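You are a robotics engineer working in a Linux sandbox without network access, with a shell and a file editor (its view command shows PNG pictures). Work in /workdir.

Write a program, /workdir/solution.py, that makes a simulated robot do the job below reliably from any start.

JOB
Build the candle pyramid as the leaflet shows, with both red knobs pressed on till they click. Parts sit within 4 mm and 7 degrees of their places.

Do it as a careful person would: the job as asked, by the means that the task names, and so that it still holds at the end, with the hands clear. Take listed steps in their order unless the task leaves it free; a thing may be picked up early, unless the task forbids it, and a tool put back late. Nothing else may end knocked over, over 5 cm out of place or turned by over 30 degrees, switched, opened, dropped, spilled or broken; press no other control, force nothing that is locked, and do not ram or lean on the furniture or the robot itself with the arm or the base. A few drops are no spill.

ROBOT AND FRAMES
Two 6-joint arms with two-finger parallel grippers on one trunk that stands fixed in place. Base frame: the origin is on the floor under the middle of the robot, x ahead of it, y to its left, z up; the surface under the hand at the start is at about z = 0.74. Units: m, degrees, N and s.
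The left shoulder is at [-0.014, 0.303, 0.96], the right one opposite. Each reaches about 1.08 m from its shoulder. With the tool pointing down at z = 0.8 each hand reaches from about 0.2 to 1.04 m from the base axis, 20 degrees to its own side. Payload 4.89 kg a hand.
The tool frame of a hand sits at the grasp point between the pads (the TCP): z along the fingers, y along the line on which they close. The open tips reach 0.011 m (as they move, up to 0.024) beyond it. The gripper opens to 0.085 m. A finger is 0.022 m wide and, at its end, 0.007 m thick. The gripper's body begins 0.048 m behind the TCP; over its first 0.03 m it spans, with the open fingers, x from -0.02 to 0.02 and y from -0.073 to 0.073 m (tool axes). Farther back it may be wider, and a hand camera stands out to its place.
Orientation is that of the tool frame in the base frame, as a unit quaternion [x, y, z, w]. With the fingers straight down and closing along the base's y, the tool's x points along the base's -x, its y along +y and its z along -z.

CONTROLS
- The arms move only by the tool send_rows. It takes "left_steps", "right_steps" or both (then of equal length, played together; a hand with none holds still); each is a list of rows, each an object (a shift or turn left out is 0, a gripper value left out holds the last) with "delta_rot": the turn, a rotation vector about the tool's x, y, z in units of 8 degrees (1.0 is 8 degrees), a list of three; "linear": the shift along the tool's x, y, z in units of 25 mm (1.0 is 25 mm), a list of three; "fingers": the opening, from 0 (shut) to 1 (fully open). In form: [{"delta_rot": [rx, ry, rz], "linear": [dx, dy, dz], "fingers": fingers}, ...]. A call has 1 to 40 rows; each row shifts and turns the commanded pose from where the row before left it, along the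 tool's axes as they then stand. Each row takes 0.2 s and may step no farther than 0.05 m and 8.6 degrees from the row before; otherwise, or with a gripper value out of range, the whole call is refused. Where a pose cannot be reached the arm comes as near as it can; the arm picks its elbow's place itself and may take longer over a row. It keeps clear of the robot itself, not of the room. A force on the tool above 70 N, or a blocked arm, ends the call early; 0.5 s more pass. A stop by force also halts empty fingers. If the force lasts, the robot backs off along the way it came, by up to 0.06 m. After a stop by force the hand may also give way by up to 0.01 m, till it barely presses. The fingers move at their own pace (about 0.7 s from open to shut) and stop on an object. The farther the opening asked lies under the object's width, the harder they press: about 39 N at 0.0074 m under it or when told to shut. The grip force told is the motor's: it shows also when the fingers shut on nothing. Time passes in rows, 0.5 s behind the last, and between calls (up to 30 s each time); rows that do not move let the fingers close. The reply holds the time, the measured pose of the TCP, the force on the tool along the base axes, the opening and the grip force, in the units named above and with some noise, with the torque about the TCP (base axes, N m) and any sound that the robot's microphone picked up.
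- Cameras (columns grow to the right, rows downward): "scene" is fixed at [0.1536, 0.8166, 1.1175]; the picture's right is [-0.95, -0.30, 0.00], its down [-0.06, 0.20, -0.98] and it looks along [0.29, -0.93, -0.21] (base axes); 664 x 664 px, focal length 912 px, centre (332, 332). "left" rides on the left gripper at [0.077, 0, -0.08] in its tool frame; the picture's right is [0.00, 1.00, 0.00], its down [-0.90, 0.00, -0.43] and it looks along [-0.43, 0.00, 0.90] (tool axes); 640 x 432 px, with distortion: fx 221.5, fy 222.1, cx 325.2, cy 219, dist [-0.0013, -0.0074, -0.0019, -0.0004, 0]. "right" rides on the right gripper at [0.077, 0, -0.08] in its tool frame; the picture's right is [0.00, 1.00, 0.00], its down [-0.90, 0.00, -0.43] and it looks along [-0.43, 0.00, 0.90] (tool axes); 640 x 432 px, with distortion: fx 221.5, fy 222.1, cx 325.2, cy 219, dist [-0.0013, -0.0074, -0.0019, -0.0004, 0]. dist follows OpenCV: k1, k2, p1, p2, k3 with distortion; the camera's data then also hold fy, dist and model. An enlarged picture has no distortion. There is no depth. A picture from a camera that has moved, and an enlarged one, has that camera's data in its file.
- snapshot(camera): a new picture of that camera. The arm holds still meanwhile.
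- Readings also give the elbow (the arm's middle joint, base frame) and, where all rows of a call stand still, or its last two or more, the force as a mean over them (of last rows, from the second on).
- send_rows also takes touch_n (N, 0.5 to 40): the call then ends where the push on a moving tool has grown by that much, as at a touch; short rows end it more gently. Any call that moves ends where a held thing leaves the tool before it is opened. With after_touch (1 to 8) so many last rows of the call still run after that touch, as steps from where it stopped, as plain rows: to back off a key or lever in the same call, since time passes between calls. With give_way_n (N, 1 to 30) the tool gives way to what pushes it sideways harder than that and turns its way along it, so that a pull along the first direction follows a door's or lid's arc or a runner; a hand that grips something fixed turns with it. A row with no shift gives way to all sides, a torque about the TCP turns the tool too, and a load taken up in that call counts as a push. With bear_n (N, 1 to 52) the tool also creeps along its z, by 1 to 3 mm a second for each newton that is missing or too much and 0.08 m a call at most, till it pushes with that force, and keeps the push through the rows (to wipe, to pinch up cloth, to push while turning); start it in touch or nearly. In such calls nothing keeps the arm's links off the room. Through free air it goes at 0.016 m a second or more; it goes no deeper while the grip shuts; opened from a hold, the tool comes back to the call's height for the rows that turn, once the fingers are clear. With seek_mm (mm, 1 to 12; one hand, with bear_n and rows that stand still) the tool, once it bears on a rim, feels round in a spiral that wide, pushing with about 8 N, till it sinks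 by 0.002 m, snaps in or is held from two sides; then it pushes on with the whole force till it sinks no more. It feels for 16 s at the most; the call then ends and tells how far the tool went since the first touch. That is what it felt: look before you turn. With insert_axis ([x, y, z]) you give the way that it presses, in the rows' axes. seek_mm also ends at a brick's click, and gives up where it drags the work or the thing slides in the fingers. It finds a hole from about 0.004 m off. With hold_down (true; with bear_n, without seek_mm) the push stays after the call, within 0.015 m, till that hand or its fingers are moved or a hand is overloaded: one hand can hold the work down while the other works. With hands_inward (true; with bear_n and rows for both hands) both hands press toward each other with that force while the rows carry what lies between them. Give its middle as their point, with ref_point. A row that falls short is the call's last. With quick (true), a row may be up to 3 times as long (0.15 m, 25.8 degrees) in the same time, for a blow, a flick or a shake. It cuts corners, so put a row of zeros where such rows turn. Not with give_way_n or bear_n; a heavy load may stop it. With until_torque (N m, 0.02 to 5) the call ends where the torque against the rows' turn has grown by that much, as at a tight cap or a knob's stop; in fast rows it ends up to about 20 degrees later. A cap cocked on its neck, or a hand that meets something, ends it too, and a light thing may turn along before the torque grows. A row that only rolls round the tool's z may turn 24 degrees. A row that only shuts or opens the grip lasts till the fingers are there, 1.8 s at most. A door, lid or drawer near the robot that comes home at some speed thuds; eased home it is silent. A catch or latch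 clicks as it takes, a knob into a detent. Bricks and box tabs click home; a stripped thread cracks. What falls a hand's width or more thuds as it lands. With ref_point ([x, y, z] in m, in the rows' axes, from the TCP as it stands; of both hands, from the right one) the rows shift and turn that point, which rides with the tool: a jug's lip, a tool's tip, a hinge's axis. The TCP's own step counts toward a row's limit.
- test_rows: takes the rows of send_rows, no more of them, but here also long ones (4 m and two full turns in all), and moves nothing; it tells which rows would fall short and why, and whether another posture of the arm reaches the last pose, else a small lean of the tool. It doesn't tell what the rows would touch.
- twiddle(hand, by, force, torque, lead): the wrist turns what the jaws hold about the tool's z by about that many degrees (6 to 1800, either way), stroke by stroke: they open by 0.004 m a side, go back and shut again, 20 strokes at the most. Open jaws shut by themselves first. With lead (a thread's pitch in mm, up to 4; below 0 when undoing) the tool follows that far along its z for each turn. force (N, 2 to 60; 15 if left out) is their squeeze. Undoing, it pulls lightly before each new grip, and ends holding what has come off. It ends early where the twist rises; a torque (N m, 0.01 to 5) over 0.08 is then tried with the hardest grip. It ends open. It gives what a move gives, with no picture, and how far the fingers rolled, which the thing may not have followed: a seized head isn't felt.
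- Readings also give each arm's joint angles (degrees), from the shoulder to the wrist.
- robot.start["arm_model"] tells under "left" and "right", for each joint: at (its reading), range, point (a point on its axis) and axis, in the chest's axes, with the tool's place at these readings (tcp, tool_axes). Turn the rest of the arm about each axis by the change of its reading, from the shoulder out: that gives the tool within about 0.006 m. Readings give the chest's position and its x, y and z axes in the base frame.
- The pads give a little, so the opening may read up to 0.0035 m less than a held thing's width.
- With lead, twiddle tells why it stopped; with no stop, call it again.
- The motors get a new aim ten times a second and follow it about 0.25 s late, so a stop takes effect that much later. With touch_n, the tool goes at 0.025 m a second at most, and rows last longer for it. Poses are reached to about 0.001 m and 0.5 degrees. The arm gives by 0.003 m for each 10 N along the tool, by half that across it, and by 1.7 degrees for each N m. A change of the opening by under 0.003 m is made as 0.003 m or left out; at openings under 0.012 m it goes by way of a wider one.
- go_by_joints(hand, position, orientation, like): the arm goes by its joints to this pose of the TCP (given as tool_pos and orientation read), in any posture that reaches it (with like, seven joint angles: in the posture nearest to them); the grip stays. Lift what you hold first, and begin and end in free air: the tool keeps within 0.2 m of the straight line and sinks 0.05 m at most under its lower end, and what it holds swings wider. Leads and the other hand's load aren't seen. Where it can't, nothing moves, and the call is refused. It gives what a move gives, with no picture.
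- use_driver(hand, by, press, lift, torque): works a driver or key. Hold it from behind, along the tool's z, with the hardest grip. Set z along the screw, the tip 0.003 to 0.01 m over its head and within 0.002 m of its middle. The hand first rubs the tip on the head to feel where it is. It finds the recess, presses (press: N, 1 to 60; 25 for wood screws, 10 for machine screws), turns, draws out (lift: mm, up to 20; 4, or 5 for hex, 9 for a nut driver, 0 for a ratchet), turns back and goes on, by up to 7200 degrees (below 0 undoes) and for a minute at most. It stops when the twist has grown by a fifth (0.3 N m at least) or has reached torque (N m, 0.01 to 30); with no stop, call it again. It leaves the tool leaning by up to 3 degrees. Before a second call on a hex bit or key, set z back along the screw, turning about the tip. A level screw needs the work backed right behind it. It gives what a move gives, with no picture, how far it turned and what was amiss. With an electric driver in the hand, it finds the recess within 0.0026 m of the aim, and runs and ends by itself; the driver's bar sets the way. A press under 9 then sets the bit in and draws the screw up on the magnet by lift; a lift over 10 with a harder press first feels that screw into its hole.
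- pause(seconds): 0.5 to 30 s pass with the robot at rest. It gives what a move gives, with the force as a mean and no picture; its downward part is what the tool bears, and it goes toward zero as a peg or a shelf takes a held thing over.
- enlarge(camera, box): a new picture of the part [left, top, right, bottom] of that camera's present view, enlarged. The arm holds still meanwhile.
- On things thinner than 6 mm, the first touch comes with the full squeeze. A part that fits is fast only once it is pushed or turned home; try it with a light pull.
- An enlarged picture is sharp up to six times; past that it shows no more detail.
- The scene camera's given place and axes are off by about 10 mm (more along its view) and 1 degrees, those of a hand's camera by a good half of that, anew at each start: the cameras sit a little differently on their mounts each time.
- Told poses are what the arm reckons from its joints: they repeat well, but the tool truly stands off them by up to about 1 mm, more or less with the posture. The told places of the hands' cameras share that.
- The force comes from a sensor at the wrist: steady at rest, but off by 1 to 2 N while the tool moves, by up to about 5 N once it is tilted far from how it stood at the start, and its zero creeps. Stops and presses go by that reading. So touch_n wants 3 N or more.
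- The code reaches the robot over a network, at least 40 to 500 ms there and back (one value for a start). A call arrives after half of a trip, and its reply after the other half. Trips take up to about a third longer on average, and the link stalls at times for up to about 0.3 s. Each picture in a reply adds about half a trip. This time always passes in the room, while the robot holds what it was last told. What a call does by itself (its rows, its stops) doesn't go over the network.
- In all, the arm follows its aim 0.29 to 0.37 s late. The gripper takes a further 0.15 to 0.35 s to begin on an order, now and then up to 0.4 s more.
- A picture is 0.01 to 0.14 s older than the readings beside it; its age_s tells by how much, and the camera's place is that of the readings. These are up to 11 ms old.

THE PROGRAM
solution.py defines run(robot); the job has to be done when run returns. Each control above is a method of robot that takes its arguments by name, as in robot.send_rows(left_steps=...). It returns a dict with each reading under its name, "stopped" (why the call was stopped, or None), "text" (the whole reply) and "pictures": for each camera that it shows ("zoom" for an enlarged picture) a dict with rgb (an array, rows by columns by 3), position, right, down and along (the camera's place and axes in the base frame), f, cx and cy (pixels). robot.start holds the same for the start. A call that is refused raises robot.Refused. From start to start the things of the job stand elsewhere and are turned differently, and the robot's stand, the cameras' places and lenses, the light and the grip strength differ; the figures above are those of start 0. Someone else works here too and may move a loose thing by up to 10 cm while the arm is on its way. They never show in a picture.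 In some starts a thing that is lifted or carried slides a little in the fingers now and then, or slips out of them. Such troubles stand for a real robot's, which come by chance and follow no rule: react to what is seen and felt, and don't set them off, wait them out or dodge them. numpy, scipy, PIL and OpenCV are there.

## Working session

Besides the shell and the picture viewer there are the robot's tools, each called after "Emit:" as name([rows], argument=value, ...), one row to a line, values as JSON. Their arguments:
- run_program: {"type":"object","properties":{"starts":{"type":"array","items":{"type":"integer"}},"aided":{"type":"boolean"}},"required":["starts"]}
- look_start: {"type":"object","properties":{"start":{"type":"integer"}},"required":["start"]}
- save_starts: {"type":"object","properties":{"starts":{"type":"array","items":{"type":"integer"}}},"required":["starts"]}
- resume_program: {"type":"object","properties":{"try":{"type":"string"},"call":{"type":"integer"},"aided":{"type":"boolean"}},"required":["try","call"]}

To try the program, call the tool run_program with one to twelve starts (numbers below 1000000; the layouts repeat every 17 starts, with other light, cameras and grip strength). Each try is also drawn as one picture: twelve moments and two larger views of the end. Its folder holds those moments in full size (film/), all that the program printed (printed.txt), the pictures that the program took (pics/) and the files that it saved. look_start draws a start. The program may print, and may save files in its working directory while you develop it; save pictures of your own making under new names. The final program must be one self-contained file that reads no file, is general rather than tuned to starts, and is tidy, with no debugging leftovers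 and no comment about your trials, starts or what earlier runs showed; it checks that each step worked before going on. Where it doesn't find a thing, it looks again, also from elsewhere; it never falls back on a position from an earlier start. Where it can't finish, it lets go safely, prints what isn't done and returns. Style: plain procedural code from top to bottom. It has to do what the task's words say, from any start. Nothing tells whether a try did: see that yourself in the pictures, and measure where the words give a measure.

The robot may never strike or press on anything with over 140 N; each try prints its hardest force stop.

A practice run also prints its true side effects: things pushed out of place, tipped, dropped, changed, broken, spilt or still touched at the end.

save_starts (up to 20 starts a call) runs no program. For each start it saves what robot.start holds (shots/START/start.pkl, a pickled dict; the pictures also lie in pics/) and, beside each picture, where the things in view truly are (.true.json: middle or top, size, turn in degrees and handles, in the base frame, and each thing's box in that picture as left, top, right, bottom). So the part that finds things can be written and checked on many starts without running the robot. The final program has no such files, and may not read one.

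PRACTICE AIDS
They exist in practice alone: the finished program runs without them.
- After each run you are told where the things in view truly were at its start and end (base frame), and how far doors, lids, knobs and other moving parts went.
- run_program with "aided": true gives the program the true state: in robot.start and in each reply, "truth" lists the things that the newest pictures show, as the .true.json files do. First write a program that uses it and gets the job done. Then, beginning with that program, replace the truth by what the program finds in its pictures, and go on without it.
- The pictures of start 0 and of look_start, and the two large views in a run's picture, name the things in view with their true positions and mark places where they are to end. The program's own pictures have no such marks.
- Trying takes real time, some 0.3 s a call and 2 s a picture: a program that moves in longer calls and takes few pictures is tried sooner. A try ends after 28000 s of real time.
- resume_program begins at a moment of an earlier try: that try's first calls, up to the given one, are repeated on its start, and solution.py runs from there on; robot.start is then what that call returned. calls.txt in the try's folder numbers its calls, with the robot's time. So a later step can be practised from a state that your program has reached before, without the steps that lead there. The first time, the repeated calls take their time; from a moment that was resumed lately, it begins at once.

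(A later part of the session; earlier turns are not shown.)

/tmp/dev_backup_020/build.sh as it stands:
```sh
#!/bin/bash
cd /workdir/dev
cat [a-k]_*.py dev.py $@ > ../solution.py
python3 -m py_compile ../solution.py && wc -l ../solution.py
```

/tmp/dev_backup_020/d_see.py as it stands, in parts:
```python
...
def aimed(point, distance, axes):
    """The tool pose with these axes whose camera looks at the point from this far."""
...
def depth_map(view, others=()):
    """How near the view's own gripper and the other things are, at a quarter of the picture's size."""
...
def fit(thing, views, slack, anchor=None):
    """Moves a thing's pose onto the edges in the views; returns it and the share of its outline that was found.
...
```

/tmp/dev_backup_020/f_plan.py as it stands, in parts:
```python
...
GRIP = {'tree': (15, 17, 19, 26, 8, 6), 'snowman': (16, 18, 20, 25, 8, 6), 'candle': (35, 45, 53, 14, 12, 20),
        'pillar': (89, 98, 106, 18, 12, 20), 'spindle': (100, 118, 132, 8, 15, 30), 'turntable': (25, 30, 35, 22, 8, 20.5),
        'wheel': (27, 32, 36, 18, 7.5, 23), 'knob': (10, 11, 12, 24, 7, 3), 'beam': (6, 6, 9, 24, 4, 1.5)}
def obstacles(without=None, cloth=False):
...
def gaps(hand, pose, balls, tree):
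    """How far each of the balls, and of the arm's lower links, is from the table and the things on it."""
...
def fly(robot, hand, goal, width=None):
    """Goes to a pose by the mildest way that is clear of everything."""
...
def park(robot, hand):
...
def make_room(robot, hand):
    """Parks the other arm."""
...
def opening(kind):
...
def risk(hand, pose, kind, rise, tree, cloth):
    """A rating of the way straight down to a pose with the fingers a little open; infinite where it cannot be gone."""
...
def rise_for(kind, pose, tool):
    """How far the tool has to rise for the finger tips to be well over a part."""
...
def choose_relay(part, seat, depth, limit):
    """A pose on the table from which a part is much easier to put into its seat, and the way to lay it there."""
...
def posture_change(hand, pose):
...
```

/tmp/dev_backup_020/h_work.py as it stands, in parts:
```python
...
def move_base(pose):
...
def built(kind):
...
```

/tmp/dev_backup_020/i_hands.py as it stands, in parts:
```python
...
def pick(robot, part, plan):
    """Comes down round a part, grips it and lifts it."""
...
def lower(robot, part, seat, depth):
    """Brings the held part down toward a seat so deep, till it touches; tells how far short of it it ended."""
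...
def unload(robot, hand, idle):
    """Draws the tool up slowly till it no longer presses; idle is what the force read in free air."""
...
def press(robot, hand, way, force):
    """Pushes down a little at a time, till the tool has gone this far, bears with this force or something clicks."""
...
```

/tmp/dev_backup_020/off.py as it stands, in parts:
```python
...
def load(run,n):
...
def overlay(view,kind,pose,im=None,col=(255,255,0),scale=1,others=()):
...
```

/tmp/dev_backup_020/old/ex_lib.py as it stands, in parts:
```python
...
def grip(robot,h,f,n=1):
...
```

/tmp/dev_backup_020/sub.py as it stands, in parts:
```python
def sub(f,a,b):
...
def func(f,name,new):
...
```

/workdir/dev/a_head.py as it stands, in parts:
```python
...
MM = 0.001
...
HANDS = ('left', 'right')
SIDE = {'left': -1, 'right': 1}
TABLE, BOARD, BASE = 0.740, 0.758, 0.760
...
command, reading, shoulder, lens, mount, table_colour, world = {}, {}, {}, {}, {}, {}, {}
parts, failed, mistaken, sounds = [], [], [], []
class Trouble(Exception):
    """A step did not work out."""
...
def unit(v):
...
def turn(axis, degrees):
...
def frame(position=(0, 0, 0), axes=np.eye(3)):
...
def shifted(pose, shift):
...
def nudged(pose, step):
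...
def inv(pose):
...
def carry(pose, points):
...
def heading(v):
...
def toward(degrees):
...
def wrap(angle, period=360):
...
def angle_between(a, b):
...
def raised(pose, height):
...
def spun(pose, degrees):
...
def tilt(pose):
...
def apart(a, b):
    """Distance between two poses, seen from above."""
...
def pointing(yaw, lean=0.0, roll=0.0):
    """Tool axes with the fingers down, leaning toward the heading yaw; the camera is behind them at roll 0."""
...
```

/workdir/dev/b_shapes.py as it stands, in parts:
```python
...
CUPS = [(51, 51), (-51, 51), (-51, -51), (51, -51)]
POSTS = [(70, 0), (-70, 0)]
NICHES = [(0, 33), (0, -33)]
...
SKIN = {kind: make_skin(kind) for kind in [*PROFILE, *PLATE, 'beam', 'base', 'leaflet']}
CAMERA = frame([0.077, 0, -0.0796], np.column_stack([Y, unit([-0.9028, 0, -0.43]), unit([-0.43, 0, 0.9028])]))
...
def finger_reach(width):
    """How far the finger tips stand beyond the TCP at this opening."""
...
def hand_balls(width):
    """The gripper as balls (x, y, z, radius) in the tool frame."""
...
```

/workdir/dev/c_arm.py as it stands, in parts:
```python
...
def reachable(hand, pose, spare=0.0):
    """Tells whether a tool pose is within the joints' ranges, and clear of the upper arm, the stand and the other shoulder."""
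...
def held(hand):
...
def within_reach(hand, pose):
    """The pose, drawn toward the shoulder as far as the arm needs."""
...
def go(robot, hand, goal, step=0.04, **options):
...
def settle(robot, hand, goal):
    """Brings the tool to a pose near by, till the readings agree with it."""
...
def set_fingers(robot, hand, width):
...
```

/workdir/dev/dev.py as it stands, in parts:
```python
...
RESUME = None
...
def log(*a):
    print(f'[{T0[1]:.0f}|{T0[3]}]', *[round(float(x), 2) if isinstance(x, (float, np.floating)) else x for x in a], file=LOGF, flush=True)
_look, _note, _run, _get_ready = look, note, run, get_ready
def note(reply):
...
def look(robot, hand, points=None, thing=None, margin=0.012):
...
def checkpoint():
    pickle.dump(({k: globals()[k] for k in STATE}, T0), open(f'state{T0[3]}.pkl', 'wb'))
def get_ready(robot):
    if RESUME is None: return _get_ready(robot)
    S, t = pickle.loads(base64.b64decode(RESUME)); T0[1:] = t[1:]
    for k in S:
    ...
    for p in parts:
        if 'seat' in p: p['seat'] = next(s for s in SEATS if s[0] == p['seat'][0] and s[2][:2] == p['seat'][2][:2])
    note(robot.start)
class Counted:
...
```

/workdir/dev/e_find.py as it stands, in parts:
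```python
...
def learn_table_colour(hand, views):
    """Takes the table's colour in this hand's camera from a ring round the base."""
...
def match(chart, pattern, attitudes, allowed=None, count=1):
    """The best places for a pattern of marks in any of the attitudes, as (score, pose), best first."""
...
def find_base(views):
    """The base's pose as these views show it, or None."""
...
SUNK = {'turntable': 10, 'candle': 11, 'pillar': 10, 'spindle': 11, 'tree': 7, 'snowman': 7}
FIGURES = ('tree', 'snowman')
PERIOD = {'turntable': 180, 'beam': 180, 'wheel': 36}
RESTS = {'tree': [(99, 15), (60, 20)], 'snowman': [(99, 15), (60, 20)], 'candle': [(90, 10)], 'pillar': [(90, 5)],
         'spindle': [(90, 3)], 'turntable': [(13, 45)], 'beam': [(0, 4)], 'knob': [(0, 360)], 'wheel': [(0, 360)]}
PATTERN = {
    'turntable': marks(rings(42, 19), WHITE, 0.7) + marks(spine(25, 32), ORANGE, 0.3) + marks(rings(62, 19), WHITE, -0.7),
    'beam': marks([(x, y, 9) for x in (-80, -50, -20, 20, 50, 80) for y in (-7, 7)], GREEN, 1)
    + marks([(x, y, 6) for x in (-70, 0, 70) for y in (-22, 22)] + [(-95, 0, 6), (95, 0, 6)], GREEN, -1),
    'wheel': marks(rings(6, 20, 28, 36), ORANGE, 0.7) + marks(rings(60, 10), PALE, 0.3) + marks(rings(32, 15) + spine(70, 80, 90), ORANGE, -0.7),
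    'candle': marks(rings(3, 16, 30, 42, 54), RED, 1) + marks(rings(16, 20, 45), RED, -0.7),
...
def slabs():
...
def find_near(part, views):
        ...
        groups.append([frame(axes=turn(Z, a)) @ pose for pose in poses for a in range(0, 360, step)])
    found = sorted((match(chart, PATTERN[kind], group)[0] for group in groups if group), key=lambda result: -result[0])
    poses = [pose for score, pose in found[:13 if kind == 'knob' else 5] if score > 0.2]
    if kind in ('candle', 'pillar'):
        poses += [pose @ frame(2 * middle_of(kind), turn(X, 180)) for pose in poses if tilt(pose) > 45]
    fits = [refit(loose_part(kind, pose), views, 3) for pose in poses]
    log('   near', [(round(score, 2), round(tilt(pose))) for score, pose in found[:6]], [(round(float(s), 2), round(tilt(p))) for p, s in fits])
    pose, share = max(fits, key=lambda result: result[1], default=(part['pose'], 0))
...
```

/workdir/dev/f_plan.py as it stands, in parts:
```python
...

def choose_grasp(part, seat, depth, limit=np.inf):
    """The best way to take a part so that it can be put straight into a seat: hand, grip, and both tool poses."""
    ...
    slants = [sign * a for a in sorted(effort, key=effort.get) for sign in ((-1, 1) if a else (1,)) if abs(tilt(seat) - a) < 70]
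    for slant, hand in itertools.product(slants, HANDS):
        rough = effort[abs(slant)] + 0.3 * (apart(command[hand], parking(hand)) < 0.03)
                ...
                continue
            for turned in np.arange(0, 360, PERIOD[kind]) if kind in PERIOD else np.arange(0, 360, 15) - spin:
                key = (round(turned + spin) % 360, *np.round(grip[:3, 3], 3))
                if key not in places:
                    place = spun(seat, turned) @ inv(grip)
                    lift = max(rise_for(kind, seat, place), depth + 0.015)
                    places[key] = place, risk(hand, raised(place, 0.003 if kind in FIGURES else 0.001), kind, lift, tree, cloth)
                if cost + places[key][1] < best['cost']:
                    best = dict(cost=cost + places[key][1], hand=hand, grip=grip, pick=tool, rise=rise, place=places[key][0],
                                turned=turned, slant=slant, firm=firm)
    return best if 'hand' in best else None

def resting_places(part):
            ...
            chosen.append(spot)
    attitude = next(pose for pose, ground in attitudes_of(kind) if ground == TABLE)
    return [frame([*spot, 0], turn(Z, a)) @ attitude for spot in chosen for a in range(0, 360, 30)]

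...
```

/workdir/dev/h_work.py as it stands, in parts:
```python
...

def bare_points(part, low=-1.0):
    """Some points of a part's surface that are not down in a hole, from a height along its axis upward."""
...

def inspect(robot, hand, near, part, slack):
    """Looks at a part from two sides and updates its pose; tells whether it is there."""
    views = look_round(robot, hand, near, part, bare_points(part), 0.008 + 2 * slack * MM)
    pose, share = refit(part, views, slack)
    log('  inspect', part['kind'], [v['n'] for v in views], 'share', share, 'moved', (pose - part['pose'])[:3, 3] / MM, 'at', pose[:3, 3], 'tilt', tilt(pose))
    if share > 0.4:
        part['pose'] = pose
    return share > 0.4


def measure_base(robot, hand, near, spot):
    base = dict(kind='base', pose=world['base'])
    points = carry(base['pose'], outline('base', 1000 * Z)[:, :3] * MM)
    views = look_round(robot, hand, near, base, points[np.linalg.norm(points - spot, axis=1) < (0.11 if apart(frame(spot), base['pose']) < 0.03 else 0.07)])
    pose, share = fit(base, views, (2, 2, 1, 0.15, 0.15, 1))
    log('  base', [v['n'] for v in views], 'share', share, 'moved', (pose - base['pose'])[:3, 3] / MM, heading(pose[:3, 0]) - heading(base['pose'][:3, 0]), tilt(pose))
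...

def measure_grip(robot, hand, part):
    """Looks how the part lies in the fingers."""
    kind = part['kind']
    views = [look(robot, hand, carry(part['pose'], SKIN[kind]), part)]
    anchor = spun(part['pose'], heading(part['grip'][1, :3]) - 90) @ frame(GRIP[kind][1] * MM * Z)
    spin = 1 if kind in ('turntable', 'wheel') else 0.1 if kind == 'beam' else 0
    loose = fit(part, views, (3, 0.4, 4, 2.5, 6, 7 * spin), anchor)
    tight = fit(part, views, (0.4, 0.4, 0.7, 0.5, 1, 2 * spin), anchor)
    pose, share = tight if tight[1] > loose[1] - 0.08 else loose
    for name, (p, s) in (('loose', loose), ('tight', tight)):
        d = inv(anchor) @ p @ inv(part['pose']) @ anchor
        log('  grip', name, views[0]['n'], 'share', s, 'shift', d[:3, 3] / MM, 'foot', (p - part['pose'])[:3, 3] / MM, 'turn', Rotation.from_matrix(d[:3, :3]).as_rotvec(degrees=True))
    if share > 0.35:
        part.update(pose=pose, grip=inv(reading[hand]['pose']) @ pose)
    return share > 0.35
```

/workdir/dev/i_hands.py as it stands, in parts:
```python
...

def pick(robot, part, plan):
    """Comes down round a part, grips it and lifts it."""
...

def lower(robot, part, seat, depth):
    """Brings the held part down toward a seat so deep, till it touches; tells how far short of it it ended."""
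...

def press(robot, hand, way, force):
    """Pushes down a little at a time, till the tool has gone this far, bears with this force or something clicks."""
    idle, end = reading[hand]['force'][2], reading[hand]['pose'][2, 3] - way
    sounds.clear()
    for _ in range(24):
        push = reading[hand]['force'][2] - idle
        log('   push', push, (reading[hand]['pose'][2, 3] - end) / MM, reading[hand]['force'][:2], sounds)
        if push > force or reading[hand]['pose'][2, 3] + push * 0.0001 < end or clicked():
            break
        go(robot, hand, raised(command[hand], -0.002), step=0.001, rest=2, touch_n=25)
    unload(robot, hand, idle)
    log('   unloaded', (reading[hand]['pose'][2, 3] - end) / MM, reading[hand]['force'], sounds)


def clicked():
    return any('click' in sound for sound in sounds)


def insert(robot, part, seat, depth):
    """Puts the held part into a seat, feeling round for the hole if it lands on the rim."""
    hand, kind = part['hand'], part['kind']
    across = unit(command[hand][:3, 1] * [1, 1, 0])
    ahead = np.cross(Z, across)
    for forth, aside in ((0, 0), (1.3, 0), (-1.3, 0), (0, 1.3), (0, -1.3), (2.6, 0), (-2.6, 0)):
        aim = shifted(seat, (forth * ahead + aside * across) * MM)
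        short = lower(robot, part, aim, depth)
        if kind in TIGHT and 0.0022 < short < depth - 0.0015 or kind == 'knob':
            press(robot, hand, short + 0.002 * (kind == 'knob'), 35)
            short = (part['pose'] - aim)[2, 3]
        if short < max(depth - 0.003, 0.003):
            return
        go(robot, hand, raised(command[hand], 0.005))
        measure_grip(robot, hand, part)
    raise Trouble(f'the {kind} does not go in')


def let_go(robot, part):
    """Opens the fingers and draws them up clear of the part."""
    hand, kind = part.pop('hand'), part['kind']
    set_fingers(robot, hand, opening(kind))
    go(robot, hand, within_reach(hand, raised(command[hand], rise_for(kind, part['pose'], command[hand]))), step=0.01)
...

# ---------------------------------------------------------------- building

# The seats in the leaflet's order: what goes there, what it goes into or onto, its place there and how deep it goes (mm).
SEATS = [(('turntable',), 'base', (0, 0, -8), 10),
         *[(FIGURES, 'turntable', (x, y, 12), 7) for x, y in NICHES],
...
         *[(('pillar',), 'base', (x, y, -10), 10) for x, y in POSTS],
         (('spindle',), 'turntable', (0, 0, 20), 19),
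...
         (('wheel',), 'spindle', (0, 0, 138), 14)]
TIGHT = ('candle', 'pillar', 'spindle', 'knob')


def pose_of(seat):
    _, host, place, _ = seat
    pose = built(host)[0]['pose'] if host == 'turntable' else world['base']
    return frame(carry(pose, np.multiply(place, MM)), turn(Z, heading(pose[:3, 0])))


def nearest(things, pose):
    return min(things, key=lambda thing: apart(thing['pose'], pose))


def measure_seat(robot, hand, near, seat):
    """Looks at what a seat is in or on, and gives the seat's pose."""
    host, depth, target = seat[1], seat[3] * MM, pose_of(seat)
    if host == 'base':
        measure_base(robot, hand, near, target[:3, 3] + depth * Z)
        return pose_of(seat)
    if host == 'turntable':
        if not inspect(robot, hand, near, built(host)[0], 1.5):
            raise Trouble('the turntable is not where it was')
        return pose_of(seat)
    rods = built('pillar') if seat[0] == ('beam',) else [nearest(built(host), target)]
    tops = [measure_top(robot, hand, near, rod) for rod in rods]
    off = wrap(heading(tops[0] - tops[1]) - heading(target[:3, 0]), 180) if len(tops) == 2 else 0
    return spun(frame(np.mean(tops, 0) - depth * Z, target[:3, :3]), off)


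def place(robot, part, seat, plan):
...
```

```bash
cd /workdir/dev; cat > t24.py <<'EOF'
from off import *
import off
ims=[];L=[]
for run,ns in (('015_start13',(36,37)),('015_start13',(28,29)),('015_start0',(28,29)),('015_start0',(36,37)),('015_start0',(53,54)),('019_start0',(106,107)),('015_start0',(74,75))):
    V=[load(run,n) for n in ns]; table_colour.update(V[0]['table']); world.clear(); world.update(V[0]['world']); th=V[0]['thing']
    t=time.time(); p,s=refit(th,V,4); print(run,ns,th['kind'],'refit',round(s,2),round(tilt(p)),round(time.time()-t,1))
    t=time.time(); q,s=find_near(th,V); print('   ->',round(s,2),round(tilt(q['pose'])),(q['pose']-p)[:3,3]/MM,round(time.time()-t,1))
    ims.append(overlay(V[0],th['kind'],q['pose'])); L.append(th['kind'])
mont(ims,'/workdir/v/m.png',4,400,L)
EOF
python3 t24.py
```

```text
015_start13 (36, 37) tree refit 0.11 78 0.2
   near [(0.64, 120), (0.64, 105), (0.63, 30), (0.63, 150), (0.63, 15), (0.62, 60)] [(0.24, 127), (0.21, 129), (0.87, 0), (0.22, 169), (0.87, 0)]
   -> 0.87 0 [ 3.1592 20.836  -8.1895] 1.5
015_start13 (28, 29) snowman refit 0.63 0 0.4
   near [(0.77, 0), (0.72, 15), (0.67, 0), (0.63, 99), (0.62, 120), (0.6, 30)] [(0.44, 2), (0.62, 0), (0.63, 0), (0.1, 113), (0.11, 126)]
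   -> 0.63 0 [-0.0299 -0.0248  0.0124] 2.0
015_start0 (28, 29) turntable refit 0.93 0 0.3
   near [(0.83, 0), (0.83, 13), (0.83, 0), (0.83, 13), (0.83, 26), (0.83, 39)] [(0.94, 0), (0.93, 0), (0.94, 0), (0.39, 6), (0.17, 15)]
   -> 0.94 0 [ 0.0184 -0.0124 -0.0313] 2.3
015_start0 (36, 37) tree refit 0.9 99 0.2
   near [(0.84, 105), (0.83, 90), (0.81, 99), (0.81, 120), (0.75, 75), (0.73, 135)] [(0.9, 99), (0.9, 99), (0.9, 99), (0.9, 99), (0.18, 71)]
   -> 0.9 99 [-0.0118 -0.0004  0.0107] 1.4
015_start0 (53, 54) candle refit 0.91 0 0.2
   near [(0.87, 0), (0.87, 180), (0.84, 30), (0.83, 150), (0.83, 0), (0.83, 165)] [(0.91, 0), (0.7, 180), (0.17, 29), (0.28, 150), (0.91, 0), (0.91, 0), (0.25, 22)]
   -> 0.91 0 [-0.0003 -0.01    0.0166] 1.9
019_start0 (106, 107) knob refit 0.94 0 0.2
   near [(0.91, 0), (0.91, 0), (0.91, 15), (0.91, 30), (0.91, 45), (0.91, 60)] [(0.95, 0), (0.26, 18), (0.95, 0), (0.32, 16), (0.38, 47), (0.29, 55), (0.32, 80), (0.34, 89), (0.38, 124), (0.46, 126), (0.41, 162), (0.52, 167), (0.42, 157)]
   -> 0.95 0 [-0.0426  0.0111  0.0258] 2.0
015_start0 (74, 75) pillar refit 0.89 0 0.4
   near [(0.79, 0), (0.79, 180), (0.74, 30), (0.74, 170), (0.73, 10), (0.73, 20)] [(0.84, 0), (0.61, 180), (0.24, 29), (0.47, 180), (0.9, 0), (0.9, 0), (0.9, 0)]
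   -> 0.9 0 [-0.0103 -0.0406  0.1309] 3.7
```

View /workdir/v/m.png

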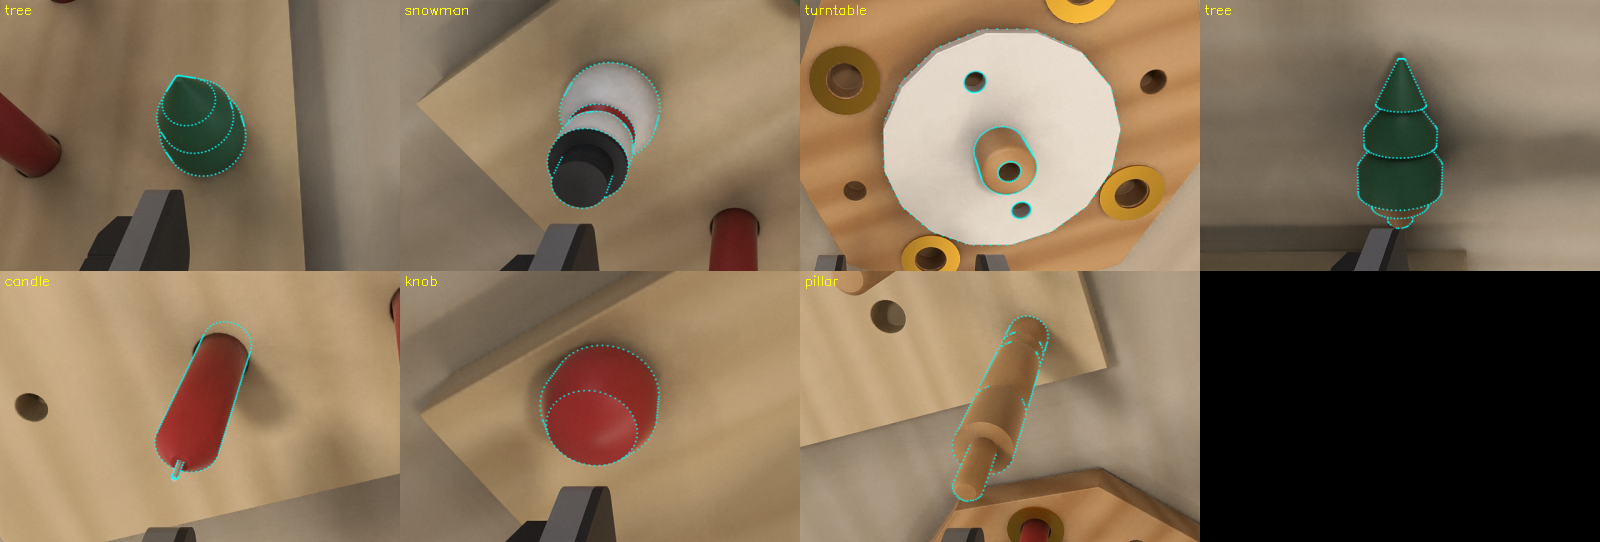

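```bash
cd /workdir/dev; cat > /tmp/e.py <<'EOF'
from sub import *
sub('e_find.py',"""    found = sorted((match(chart, PATTERN[kind], group)[0] for group in groups if group), key=lambda result: -result[0])
    poses = [pose for score, pose in found[:13 if kind == 'knob' else 5] if score > 0.2]
""","""    found = [match(chart, PATTERN[kind], group)[0] for group in groups if group]
    poses = [pose for score, pose in found if score > max(0.15, 0.75 * max(result[0] for result in found))]
""")
sub('e_find.py',"""    log('   near', [(round(score, 2), round(tilt(pose))) for score, pose in found[:6]], [(round(float(s), 2), round(tilt(p))) for p, s in fits])""",
"""    log('   near', round(max(r[0] for r in found), 2), sorted([(round(float(s), 2), round(tilt(p))) for p, s in fits])[::-1][:5])""")
# ---- planning
sub('f_plan.py','''def choose_grasp(part, seat, depth, limit=np.inf):''','''def turns_for(kind):
    """The turns about its own axis with which a part may go into its seat."""
    return np.arange(0, 360, PERIOD.get(kind, 15))


def placing_risk(hand, kind, grip, seat, depth, spare, tree, cloth):
    tool = seat @ inv(grip)
    return risk(hand, raised(tool, spare), kind, max(rise_for(kind, seat, tool), depth + 0.015), tree, cloth)


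def choose_turn(part, seat, depth):
    """The turn with which the held part is best put into its seat."""
    hand, kind, tree, cloth = part['hand'], part['kind'], obstacles(), cKDTree(world['cloth'])

    def cost(turned):
        rating = placing_risk(hand, kind, part['grip'], spun(seat, turned), depth, 0.001, tree, cloth)
        if rating == np.inf:
            rating = 5 + placing_risk(hand, kind, part['grip'], spun(seat, turned), depth, 0.005, tree, cloth)
        return rating + 0.002 * posture_change(hand, spun(seat, turned) @ inv(part['grip']))
    least, turned = min((cost(turned), turned) for turned in [*turns_for(kind), *[part['turned']] * ('turned' in part)])
    if least == np.inf:
        raise Trouble(f'the {kind} cannot be put in as it lies in the fingers')
    return turned


def choose_grasp(part, seat, depth, limit=np.inf):''')
sub('f_plan.py','''            for turned in np.arange(0, 360, PERIOD[kind]) if kind in PERIOD else np.arange(0, 360, 15) - spin:
                key = (round(turned + spin) % 360, *np.round(grip[:3, 3], 3))
                if key not in places:
                    place = spun(seat, turned) @ inv(grip)
                    lift = max(rise_for(kind, seat, place), depth + 0.015)
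                    places[key] = place, risk(hand, raised(place, 0.003 if kind in FIGURES else 0.001), kind, lift, tree, cloth)
                if cost + places[key][1] < best['cost']:
                    best = dict(cost=cost + places[key][1], hand=hand, grip=grip, pick=tool, rise=rise, place=places[key][0],
                                turned=turned, slant=slant, firm=firm)
''','''            for turned in turns_for(kind) - spin * (kind not in PERIOD):
                key = (round(turned + spin) % 360, *np.round(grip[:3, 3], 3))
                if key not in places:
                    places[key] = placing_risk(hand, kind, grip, spun(seat, turned), depth, 0.003 if kind in FIGURES else 0.001, tree, cloth)
                if cost + places[key] < best['cost']:
                    best = dict(cost=cost + places[key], hand=hand, grip=grip, pick=tool, rise=rise, turned=turned, slant=slant, firm=firm)
''')
sub('f_plan.py',"""    least, turned = min((cost(turned), turned) for turned in [*turns_for(kind), *[part['turned']] * ('turned' in part)])""",
"""    least, turned = min((cost(turned), turned) for turned in part['turned'] + turns_for(kind))""")
sub('f_plan.py',"""    attitude = next(pose for pose, ground in attitudes_of(kind) if ground == TABLE)
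    return [frame([*spot, 0], turn(Z, a)) @ attitude""","""    attitude = resting(kind, RESTS[kind][0][0], TABLE)
    return [frame([*spot, 0], turn(Z, a)) @ attitude""")

open('g_start.py','w').write('''

# ---------------------------------------------------------------- getting the lie of the table

def wake(robot):
    note(robot.start)
    for store in (parts, failed, mistaken, world):
        store.clear()
    world.update(cloth=np.zeros((0, 3)), calibrated=[])
    for hand in HANDS:
        command[hand], mount[hand] = reading[hand]['pose'], CAMERA
        picture = robot.start['pictures'][hand]
        lens[hand] = dict(f=picture['f'], centre=np.array([picture['cx'], picture['cy']]), size=np.array(picture['rgb'].shape[1::-1]))
        table_colour[hand] = np.float32([4.93, 0.10, 0.14])
        shoulder[hand] = np.add(robot.start['chest position'], robot.start['arm_model'][hand]['point'][0])


def seek_base(robot):
    """Looks for the base from where the hands are, and then from high over each side of the table."""
    for swing, hand in itertools.product((None, 0, 25, -25), HANDS):
        if swing is not None:
            yaw = SIDE[hand] * swing
            fly(robot, hand, frame(shoulder[hand] + 0.4 * toward(yaw) + 0.15 * Z, pointing(yaw, 20)))
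        pose = find_base([look(robot, hand)])
        if pose is not None:
            return pose
        if swing is not None:
            fly(robot, hand, frame(shoulder[hand] + 0.4 * X + 0.15 * Z, pointing(0)))
    raise Trouble('the base was not found')


def round_base(robot, hand, sides):
    """Goes to these sides of the base in turn, and gives an enlarged view of it and of what is built from each."""
    middle, things = world['base'][:3, 3], [slabs()[0], *built()]
    points = np.vstack([carry(thing['pose'], SKIN[thing['kind']][::20]) for thing in things])
    yaw = heading(middle - shoulder[hand]) - 9 * SIDE[hand]
    for roll, lean, distance in sides:
        poses = [aimed(middle, distance + extra, pointing(yaw, lean + more, roll))
                 for more in (0, 10, 20, 30, 40) for extra in (0, 0.04, 0.08, 0.12)]
        poses = [pose for pose in poses if reachable(hand, pose, 0.01) and pose[2, 3] > max(0.925, points[:, 2].max() + 0.05)]
        if poses:
            fly(robot, hand, poses[0])
            yield look(robot, hand, points, margin=0.03)


def calibrate(robot, hand):
    """Looks at the base from several sides and works out how the camera really sits on the hand."""
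    seen, sides = [], ((0, 25, 0.34), (-80, 0, 0.27), (-150, 0, 0.30), (0, -15, 0.24), (80, 0, 0.27), (150, 10, 0.30))
    for view in round_base(robot, hand, sides):
        pose = find_base([view])
        if pose is not None:
            world['base'] = fit(dict(kind='base', pose=pose), [view], (1, 1, 2, 0.7, 0.7, 0.3))[0]
            seen.append((view['tool'], inv(view['camera']) @ world['base']))
            learn_table_colour(hand, [view])
    level = frame([*world['base'][:2, 3], BASE], turn(Z, heading(world['base'][:3, 0])))

    def misfit(x):
        base = nudged(level, np.r_[x[6:9], 0, 0, x[9]])
        errors = [inv(base) @ tool @ nudged(CAMERA, x[:6]) @ local for tool, local in seen]
        errors = [np.r_[e[:3, 3] / 0.00015, Rotation.from_matrix(e[:3, :3]).as_rotvec(degrees=True) / [0.12, 0.12, 0.06]] for e in errors]
        return np.r_[np.ravel(errors), x[:3] / 0.007, x[3:6] / 0.01, x[8] / 0.0005]
    result = least_squares(misfit, np.zeros(10), loss='soft_l1', f_scale=2, x_scale='jac')
    log('mount', hand, len(seen), result.x[:3] / MM, np.degrees(result.x[3:6]), world['base'][:3, 3], heading(world['base'][:3, 0]), np.sqrt(np.mean(result.fun ** 2)))
    if len(seen) < 3 or np.sqrt(np.mean(result.fun ** 2)) > 6:
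        raise Trouble(f'the views of the {hand} camera do not agree on where the base is')
    mount[hand], world['base'] = nudged(CAMERA, result.x[:6]), nudged(level, np.r_[result.x[6:9], 0, 0, result.x[9]])
    world['calibrated'].append(hand)


def overview(robot, hand, attempt):
    """Whole pictures from above this hand's side of the base, from other places at each attempt."""
    middle, views = world['base'][:3, 3], []
    for angle, far, lean in ((0, 0.06, 0), (30, 0.28, 12), (80, 0.32, 4), (125, 0.26, -8)):
        spot = middle + far * toward(heading(-middle) + SIDE[hand] * angle) + min(attempt, 1) * 0.07 * toward(137 * attempt)
        yaw = heading(spot - shoulder[hand]) - 10 * SIDE[hand]
        poses = [frame([*(spot - pull * toward(yaw))[:2], 1.05], pointing(yaw, lean + 100 * pull)) for pull in (0, 0.04, 0.08, 0.12, 0.16)]
        poses = [pose for pose in poses if reachable(hand, pose, 0.01)]
        if poses:
            fly(robot, hand, poses[0])
            views.append(look(robot, hand))
    return views


def survey(robot, attempt):
    """Finds the base and makes sure of the cameras; gives views of the whole table."""
    views = []
    if len(world['calibrated']) < 2:
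        world['base'] = seek_base(robot)
    for hand in ('right', 'left'):
        make_room(robot, hand)
        if hand not in world['calibrated']:
            calibrate(robot, hand)
        seen = overview(robot, hand, attempt)
        log('overview', hand, [v['n'] for v in seen])
        views += [dict(view, near=depth_map(view, [part for part in parts if part.get('hand')])) for view in seen]
    pose = find_base(views)
    if pose is None:
        raise Trouble('the base was not found')
    if apart(pose, world['base']) > 0.002 or angle_between(pose[:3, 0], world['base'][:3, 0]) > 1:
        move_base(frame([*pose[:2, 3], BASE], turn(Z, heading(pose[:3, 0]))))
    for hand in HANDS:
        learn_table_colour(hand, [view for view in views if view['hand'] == hand])
    return views
''')

func('h_work.py','inspect','''
def inspect(robot, hand, near, part, slack):
    """Looks at a part from two sides, and round about if it has moved, and updates its pose; tells whether it is there."""
    views = look_round(robot, hand, near, part, bare_points(part), 0.008 + 2 * slack * MM)
    pose, share = refit(part, views, slack)
    found = dict(pose=pose)
    log('  inspect', part['kind'], [v['n'] for v in views], 'share', share, 'moved', (pose - part['pose'])[:3, 3] / MM, 'at', pose[:3, 3], 'tilt', tilt(pose))
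    if share < 0.55:
        views = look_round(robot, hand, raised(near, 0.03), part, bare_points(part), 0.045)
        found, share = max((found, share), find_near(part, views), key=lambda result: result[1])
        log('  again', part['kind'], [v['n'] for v in views], 'share', share, 'moved', (found['pose'] - part['pose'])[:3, 3] / MM, 'tilt', tilt(found['pose']))
    if share > 0.4:
        part.update(found)
    return share > 0.4
''')
func('h_work.py','measure_grip','''
def measure_grip(robot, hand, part):
    """Looks how the part lies in the fingers."""
    kind = part['kind']
    views = [look(robot, hand, carry(part['pose'], SKIN[kind]), part)]
    anchor = spun(part['pose'], heading(part['grip'][1, :3]) - 90) @ frame(GRIP[kind][1] * MM * Z)
    spin = 1 if kind in ('turntable', 'wheel') else 0.1 if kind == 'beam' else 0
    pose, share = fit(part, views, (0.4, 0.4, 0.7, 0.5, 1, 2 * spin), anchor)
    for slack in ((3, 0.4, 4, 2.5, 6, 7 * spin), (5, 0.5, 9, 3, 14, 12 * spin)):
        loose = fit(part, views, slack, anchor)
        log('   grip', views[0]['n'], share, loose[1])
        if loose[1] > share + 0.04:
            pose, share = loose
        if share > 0.6:
            break
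    log('  grip', views[0]['n'], 'share', share, 'shift', (inv(anchor) @ pose @ inv(part['pose']) @ anchor)[:3, 3] / MM, 'foot', (pose - part['pose'])[:3, 3] / MM, 'turn', Rotation.from_matrix((inv(anchor) @ pose @ inv(part['pose']) @ anchor)[:3, :3]).as_rotvec(degrees=True))
    if share > 0.35:
        part.update(pose=pose, grip=inv(reading[hand]['pose']) @ pose)
    return share > 0.35
''')

s=open('i_hands.py').read()
i=s.index('def pick(');j=s.index('def lower(')
s=s[:i]+'''def grip(robot, part, plan):
    """Comes down round a part and shuts the fingers on it."""
    hand, kind = plan['hand'], part['kind']
    fly(robot, hand, raised(plan['pick'], plan['rise']), width=opening(kind))
    touched = go(robot, hand, plan['pick'], step=0.005, rest=1, touch_n=6)
    short = (reading[hand]['pose'] - plan['pick'])[2, 3]
    if touched: log('  down', touched, (reading[hand]['pose'] - plan['pick'])[:3, 3] / MM, reading[hand]['force'])
    if short < 0.003:
        settle(robot, hand, raised(plan['pick'], short + 0.0005 if touched else 0))
        offset = carry(inv(reading[hand]['pose']), plan['pick'][:3, 3]) * [1, 0, 1]
        width = set_fingers(robot, hand, 0)
        log('  shut', width / MM, reading[hand]['force'], (reading[hand]['pose'] - plan['pick'])[:3, 3] / MM)
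        if abs(width - GRIP[kind][3] * MM) < 0.003:
            part.update(hand=hand, grip=shifted(plan['grip'], offset), turned=plan['turned'], floor=0, came_from=part['pose'], tries=0)
            return
        set_fingers(robot, hand, opening(kind))
    raise Trouble(f'the fingers did not get round the {kind}')


'''+s[j:]
i=s.index('def press(');j=s.index('# ---------------------------------------------------------------- building')
s=s[:i]+'''def press(robot, hand, way, force):
    """Pushes down a little at a time, till the tool has gone this far, bears with this force or something clicks."""
    idle, end = reading[hand]['force'][2], reading[hand]['pose'][2, 3] - way
    for _ in range(24):
        push = reading[hand]['force'][2] - idle
        if push > force or reading[hand]['pose'][2, 3] + push * 0.0001 < end or clicked():
            break
        go(robot, hand, raised(command[hand], -0.002), step=0.001, rest=2, touch_n=25)
    log('   pressed', push, (reading[hand]['pose'][2, 3] - end) / MM, reading[hand]['force'][:2], sounds)
    unload(robot, hand, idle)


def clicked():
    return any('snap' in sound or 'click' in sound for sound in sounds)


def insert(robot, part, seat, depth):
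    """Puts the held part into a seat, feeling round for the hole if it lands on the rim; tells whether it went in."""
    hand, kind = part['hand'], part['kind']
    across = unit(command[hand][:3, 1] * [1, 1, 0])
    ahead = np.cross(Z, across)
    sounds.clear()
    for forth, aside in ((0, 0), (1.3, 0), (-1.3, 0), (0, 1.3), (0, -1.3), (2.6, 0), (-2.6, 0)):
        aim = shifted(seat, (forth * ahead + aside * across) * MM)
        short = lower(robot, part, aim, depth)
        if kind in TIGHT and 0.0022 < short < depth - 0.0015:
            press(robot, hand, short, 28)
            short = (part['pose'] - aim)[2, 3]
        if short < max(depth - 0.003, 0.003):
            return True
        go(robot, hand, raised(command[hand], 0.006), step=0.002)
        measure_grip(robot, hand, part)
    return False


def let_go(robot, part):
    """Opens the fingers and draws them up clear of the part."""
    hand, kind = part.pop('hand'), part['kind']
    set_fingers(robot, hand, opening(kind))
    go(robot, hand, within_reach(hand, raised(command[hand], rise_for(kind, part['pose'], command[hand]))), step=0.01)


def set_down(robot, part, rest):
    """Puts the held part down outside the pyramid."""
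    hand, kind = part['hand'], part['kind']
    depth = SUNK[kind] * MM if kind in SUNK and tilt(rest) < 8 else 0
    fly(robot, hand, within_reach(hand, raised(rest @ inv(part['grip']), depth + 0.025)))
    measure_grip(robot, hand, part)
    if not insert(robot, part, rest, depth):
        lower(robot, part, rest, depth)
    let_go(robot, part)
    part.update(loose_part(kind, part['pose']))


def push_home(robot, hand, part):
    """Presses on the top of a seated part with the shut finger tips."""
    top, tree, balls = carry(part['pose'], (TIGHT[part['kind']] * MM + 0.008) * Z), obstacles(part), hand_balls(0.0)
    yaw = heading(top - shoulder[hand])
    poses = [frame(top, pointing(yaw, lean, roll)) @ frame(-finger_reach(0) * Z) for lean in (0, 10, 20, 30) for roll in range(-150, 151, 30)]
    poses = [pose for pose in poses if reachable(hand, pose) and gaps(hand, raised(pose, -0.016), balls, tree).min() > 0.002]
    if not poses:
        raise Trouble(f"there is no room to press the {part['kind']} home")
    above = min(poses, key=lambda pose: posture_change(hand, pose) + 10 * angle_between(pose[:3, 2], -Z))
    set_fingers(robot, hand, 0)
    fly(robot, hand, raised(above, 0.02))
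    settle(robot, hand, above)
    sounds.clear()
    go(robot, hand, raised(above, -0.012), step=0.002, rest=1, touch_n=5)
    log('   tips', (reading[hand]['pose'] - above)[:3, 3] / MM, sounds)
    press(robot, hand, 0.012, 52 if part['kind'] == 'knob' else 42)
    part['pressed'] = part.get('pressed', 0) + 1
    part['clicked'] = clicked()
    go(robot, hand, raised(above, 0.02), step=0.01)
    set_fingers(robot, hand, 0.06)


def retreat(robot, hand):
    """Draws a hand straight up out of the work."""
    command[hand] = reading[hand]['pose']
    if not held(hand) and 0.004 < reading[hand]['width'] < 0.03:
        set_fingers(robot, hand, reading[hand]['width'] + 0.008)
    if command[hand][2, 3] < 0.98:
        go(robot, hand, within_reach(hand, raised(command[hand], 0.98 - command[hand][2, 3])), step=0.005, touch_n=20)
    if not held(hand) and abs(reading[hand]['width'] - 0.06) > 0.01:
        set_fingers(robot, hand, 0.06)


'''
open('i_hands.py','w').write(s.rstrip()+'\n')
open('j_build.py','w').write('''

# ---------------------------------------------------------------- building

# The seats in the leaflet's order: what goes there, what it goes into or onto, its place (on the turntable, or else on
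# the base) and how deep it goes (mm).
SEATS = [(('turntable',), 'base', (0, 0, -8), 10),
         *[(FIGURES, 'turntable', (x, y, 12), 7) for x, y in NICHES],
         *[(('candle',), 'base', (x, y, -11), 12.4) for x, y in CUPS],
         *[(('pillar',), 'base', (x, y, -10), 10) for x, y in POSTS],
         (('spindle',), 'turntable', (0, 0, 19), 20),
         (('beam',), 'pillar', (0, 0, 100), 22),
         *[(('knob',), 'pillar', (x, y, 112), 10) for x, y in POSTS],
         (('wheel',), 'spindle', (0, 0, 137), 14)]
# The parts that may need a push, with the height of their tops (mm).
TIGHT = {'candle': 63, 'pillar': 132, 'spindle': 140, 'knob': 21}


def open_seats():
    return [seat for seat in SEATS if all(part['seat'] != seat for part in built())]


def pose_of(seat):
    _, host, spot, _ = seat
    pose = built(host)[0]['pose'] if host == 'turntable' and built(host) else raised(world['base'], -0.008 * (host == 'turntable'))
    return frame(carry(pose, np.multiply(spot, MM)), turn(Z, heading(pose[:3, 0])))


def home_of(part):
    """The pose in its seat that is nearest to a part's present one."""
    seat = pose_of(part['seat'])
    off = heading(part['pose'][:3, 0]) - heading(seat[:3, 0])
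    return spun(seat, off - wrap(off, PERIOD[part['kind']]) if part['kind'] in PERIOD else off)


def errors_of(part):
    """How far a part's middle is beside and above its place (mm), and how far the part is turned from it (degrees)."""
    home, middle = home_of(part), middle_of(part['kind'])
    x, y, z = (carry(part['pose'], middle) - carry(home, middle)) / MM
    return np.hypot(x, y), z, np.degrees(Rotation.from_matrix((inv(home) @ part['pose'])[:3, :3]).magnitude())


def sits_well(part):
    aside, above, turned = errors_of(part)
    return aside < 2.7 and abs(above) < 2.5 and turned < 4.5


def measure_seat(robot, hand, near, seat):
    """Looks at what a seat is in or on, and gives the seat's pose."""
    host, depth, target = seat[1], seat[3] * MM, pose_of(seat)
    if host == 'base':
        measure_base(robot, hand, near, target[:3, 3] + depth * Z)
        return pose_of(seat)
    if host == 'turntable':
        if not (inspect(robot, hand, near, built(host)[0], 1.5) and sits_well(built(host)[0])):
            raise Trouble('the turntable is not where it was')
        return pose_of(seat)
    rods = built('pillar') if seat[0] == ('beam',) else [min(built(host), key=lambda rod: apart(rod['pose'], target))]
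    tops = [measure_top(robot, hand, near, rod) for rod in rods]
    off = wrap(heading(tops[0] - tops[1]) - heading(target[:3, 0]), 180) if len(tops) == 2 else 0
    return spun(frame(np.mean(tops, 0) - depth * Z, target[:3, :3]), off)


def place(robot, part, seat):
    """Carries the held part to its seat, measures both, and puts it in."""
    hand, kind, depth = part['hand'], part['kind'], seat[3] * MM
    part['tries'] += 1
    for _ in range(3):
        turned = choose_turn(part, pose_of(seat), depth)
        over = within_reach(hand, raised(spun(pose_of(seat), turned) @ inv(part['grip']), depth + (0.05 if kind == 'beam' else 0.02)))
        fly(robot, hand, over)
        target = spun(measure_seat(robot, hand, over, seat), turned)
        if kind == 'beam':
            top = measure_top(robot, hand, over, built('spindle')[0])
        fly(robot, hand, over)
        if not measure_grip(robot, hand, part):
            raise Trouble(f'the {kind} cannot be made out in the fingers')
        if placing_risk(hand, kind, part['grip'], target, depth, 0.005, obstacles(), cKDTree(world['cloth'])) < np.inf:
            break
    else:
        raise Trouble(f'there is no room to put the {kind} in')
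    threaded = kind != 'beam' or insert(robot, part, frame(top - 0.010 * Z, target[:3, :3]), 0.010)
    if not (threaded and insert(robot, part, target, depth)):
        raise Trouble(f'the {kind} does not go in')
    part.update(seat=seat, floor=target[2, 3] + (depth if kind in SUNK else 0), clicked=clicked(), pressed=0)
    let_go(robot, part)
    part['pose'] = spun(target, -turned)


def straighten(robot, hand, part):
    """Grips a part that is askew in its seat and sets it right."""
    plan, floor = choose_grasp(part, part['pose'], 0, hands=[hand]), part['floor']
    if not plan:
        raise Trouble(f"the {part['kind']} cannot be set right")
    home = home_of(part)
    grip(robot, part, plan)
    go(robot, hand, raised(home @ inv(part['grip']), max(0, (part['pose'] - home)[2, 3])), step=0.002, rest=2, touch_n=15)
    idle = reading[hand]['force'][2]
    go(robot, hand, raised(home @ inv(part['grip']), -0.002), step=0.002, rest=2, touch_n=7)
    unload(robot, hand, idle)
    let_go(robot, part)
    part.update(pose=home, floor=floor)


def secure(robot, hand, part):
    """Looks how a part sits in its seat, and presses it home or sets it right if need be."""
    kind = part['kind']
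    for _ in range(4):
        near = command[hand] if apart(command[hand], part['pose']) < 0.05 else lookout(hand, part)
        there = inspect(robot, hand, near, part, 2)
        aside, above, turned = errors_of(part)
        log('  seated', kind, there, aside, above, turned, part['clicked'])
        if not there or apart(part['pose'], home_of(part)) > 0.005 or above > part['seat'][3] - 1 or tilt(part['pose']) > 20:
            del part['seat']
            raise Trouble(f'the {kind} is not in its seat')
        if kind in TIGHT and aside < 2.7 and part['pressed'] < 2 and (above > 2 or kind == 'knob' and not part['clicked']):
            push_home(robot, hand, part)
        elif not sits_well(part):
            straighten(robot, hand, part)
        else:
            return
    raise Trouble(f'the {kind} does not sit right')


def review(robot):
    """Looks at all that is built from three sides, and sees to the parts that do not sit well."""
    hand = min(HANDS, key=lambda hand: np.linalg.norm(world['base'][:3, 3] - shoulder[hand]) + bool(held(hand)))
    make_room(robot, hand)
    views = list(round_base(robot, hand, ((-90, 0, 0.26), (0, 20, 0.28), (90, 0, 0.26))))
    views = [dict(view, near=depth_map(view, built())) for view in views]
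    pose, share = fit(slabs()[0], views, (2, 2, 1, 0.15, 0.15, 1))
    log('review', [v['n'] for v in views], share, (pose - world['base'])[:3, 3] / MM)
    if share < 0.4:
        raise Trouble('the base is not where it was')
    move_base(pose)
    for part in sorted(built(), key=lambda part: SEATS.index(part['seat'])):
        others = [thing for thing in parts if thing is not part]
        pose, share = refit(part, [dict(view, near=depth_map(view, others)) for view in views], 2)
        log('  review', part['kind'], share, np.array(errors_of(dict(part, pose=pose))))
        if share < 0.45 or not sits_well(dict(part, pose=pose)) or part['kind'] == 'knob' and not (part['clicked'] or part['pressed'] > 1):
            try:
                secure(robot, hand, part)
            except Trouble:
                if 'seat' in part:
                    raise


def choose_way(part, seat):
    """The plan for a part, and the resting place that it leads to if the part has to be gripped anew."""
    target, depth = pose_of(seat), seat[3] * MM
    plan = choose_grasp(part, target, depth)
    if plan and plan['cost'] < 3.4:
        return None, plan
    rest, relay = choose_relay(part, target, depth, plan['cost'] + 0.5 if plan else np.inf)
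    return (rest, relay) if relay else (None, plan)


def fetch(robot, seat):
    """Takes the part that is easiest to get for a seat; gives it, and the place to lay it if it must be gripped anew."""
    def ease(part):
        plan = choose_grasp(part, pose_of(seat), seat[3] * MM)
        return plan['cost'] if plan else np.inf
    choice = [part for part in parts if part['kind'] in seat[0] and 'seat' not in part]
    if not choice:
        raise Trouble(f"no {' or '.join(seat[0])} was found")
    part, looked = min(choice, key=ease), []
    while True:
        rest, plan = choose_way(part, seat)
        hand = plan['hand'] if plan else min(HANDS, key=lambda hand: np.linalg.norm(part['pose'][:3, 3] - shoulder[hand]))
        log(part['kind'], seat[2], hand, plan and ('slant', plan['slant'], 'firm', round(plan['firm'], 1), 'cost', round(plan['cost'], 2)), 'relay' * (rest is not None))
        make_room(robot, hand)
        if hand in looked:
            break
        looked.append(hand)
        if abs(reading[hand]['width'] - 0.06) > 0.01:
            set_fingers(robot, hand, 0.06)
        near = within_reach(hand, raised(plan['pick'], plan['rise'] + 0.01)) if plan else lookout(hand, part)
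        if not inspect(robot, hand, near, part, 4):
            mistaken.append(part)
            raise Trouble(f"the {part['kind']} is not where it was")
    if not plan:
        raise Trouble(f"the {part['kind']} cannot be taken")
    failed.append((part['kind'], hand, plan['pick']))
    grip(robot, part, plan)
    go(robot, hand, raised(plan['pick'], plan['rise']), step=0.008)
    return part, rest


def fill(robot, seat):
    """Does the next step toward filling a seat."""
    part, rest = held('left') or held('right'), None
    if part and (part['tries'] > 1 or part['kind'] not in seat[0]):
        set_down(robot, part, part['came_from'])
        return
    if part:
        make_room(robot, part['hand'])
    else:
        part, rest = fetch(robot, seat)
    if rest is not None:
        set_down(robot, part, spun(rest, part['turned']))
    else:
        hand = part['hand']
        place(robot, part, seat)
        secure(robot, hand, part)
    failed[-1:] = []


def take_stock(robot, attempt):
    """Raises both hands, checks what is built, and finds all other parts."""
    for hand in HANDS:
        retreat(robot, hand)
    views = survey(robot, attempt)
    if built() and not (held('left') or held('right')):
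        review(robot)
    parts[:] = [part for part in parts if 'seat' in part or 'hand' in part]
    hiding = [part for part in built() if part['kind'] != 'turntable']
    find_all([dict(view, near=np.minimum(view['near'], depth_map(view, hiding))) for view in views])


def finish(robot):
    """Puts down what a hand still holds, and takes both hands clear."""
    for hand in HANDS:
        try:
            retreat(robot, hand)
            if held(hand):
                set_down(robot, held(hand), held(hand)['came_from'])
            park(robot, hand)
        except (Trouble, robot.Refused) as trouble:
            print(f'The {hand} hand could not be put away: {trouble}.')


def run(robot):
    wake(robot)
    setbacks = []
    while len(setbacks) < 20 and setbacks.count(len(built())) < 6:
        try:
            take_stock(robot, len(setbacks))
            while open_seats():
                checkpoint()
                if open_seats()[0][0] in (('spindle',), ('wheel',)) and not (held('left') or held('right')):
                    review(robot)
                fill(robot, open_seats()[0])
            break
        except (Trouble, robot.Refused) as trouble:
            log('TROUBLE', trouble)
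            print(f'Setback: {trouble}.')
            setbacks.append(len(built()))
    finish(robot)
    undone = [' or '.join(seat[0]) + ' not in place' for seat in open_seats()]
    undone += [part['kind'] + ' askew' for part in built() if not sits_well(part)]
    undone += ['no click heard from a knob' for part in built('knob') if not part['clicked']]
    print('Not done: ' + ', '.join(undone) + '.' if undone else 'The pyramid is built.')
''')
sub('f_plan.py',"def choose_grasp(part, seat, depth, limit=np.inf):","def choose_grasp(part, seat, depth, limit=np.inf, hands=HANDS):")
sub('f_plan.py',"itertools.product(slants, HANDS)","itertools.product(slants, hands)")
sub('h_work.py',"def bare_points(","""def lookout(hand, part):
    \"\"\"A tool pose from which the camera has a part before it, with the fingers above all that stands near.\"\"\"
    middle = carry(part['pose'], middle_of(part['kind']))
    tops = [carry(thing['pose'], SKIN[thing['kind']])[:, 2].max() for thing in parts if apart(thing['pose'], part['pose']) < 0.15]
    yaw, height = heading(middle - shoulder[hand]) - 9 * SIDE[hand], max(tops + [middle[2]]) + 0.045
    poses = [frame([*(middle - (0.03 + 0.003 * lean) * toward(yaw))[:2], height], pointing(yaw, lean)) for lean in (0, 15, 30, -15, 45)]
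    return next((pose for pose in poses if reachable(hand, pose, 0.005)), within_reach(hand, poses[2]))


def bare_points(""")

# ---- dev harness
sub('dev.py',"_look, _note, _run, _get_ready = look, note, run, get_ready","_look, _note, _run, _take_stock = look, note, run, take_stock")
sub('dev.py',"""def get_ready(robot):
    if RESUME is None: return _get_ready(robot)
""","""def take_stock(robot, attempt):
    if RESUME is None or attempt: return _take_stock(robot, attempt)
""")
sub('dev.py',"""        if 'seat' in p: p['seat'] = next(s for s in SEATS if s[0] == p['seat'][0] and s[2][:2] == p['seat'][2][:2])
""","""        if 'seat' in p: p['seat'] = next(s for s in SEATS if s[0] == p['seat'][0] and s[2][:2] == p['seat'][2][:2]); p.setdefault('clicked', False); p.setdefault('pressed', 0)
    world['calibrated'] = list(HANDS)
""")
EOF
PYTHONPATH=. python3 /tmp/e.py; ./build.sh; grep -n "LYING\|get_ready\|nearest(" *.py | grep -v "^t[0-9]\|^ex"; grep -h "^\[.*mount" ../runs/*/log.txt | awk '{print $NF}' | sort -n | tail -8 | tr '\n' ' '
```

```text
1736 ../solution.py
1.0171 1.0284 1.0342 1.0697 1.117 1.13 1.21 1.4676 
```

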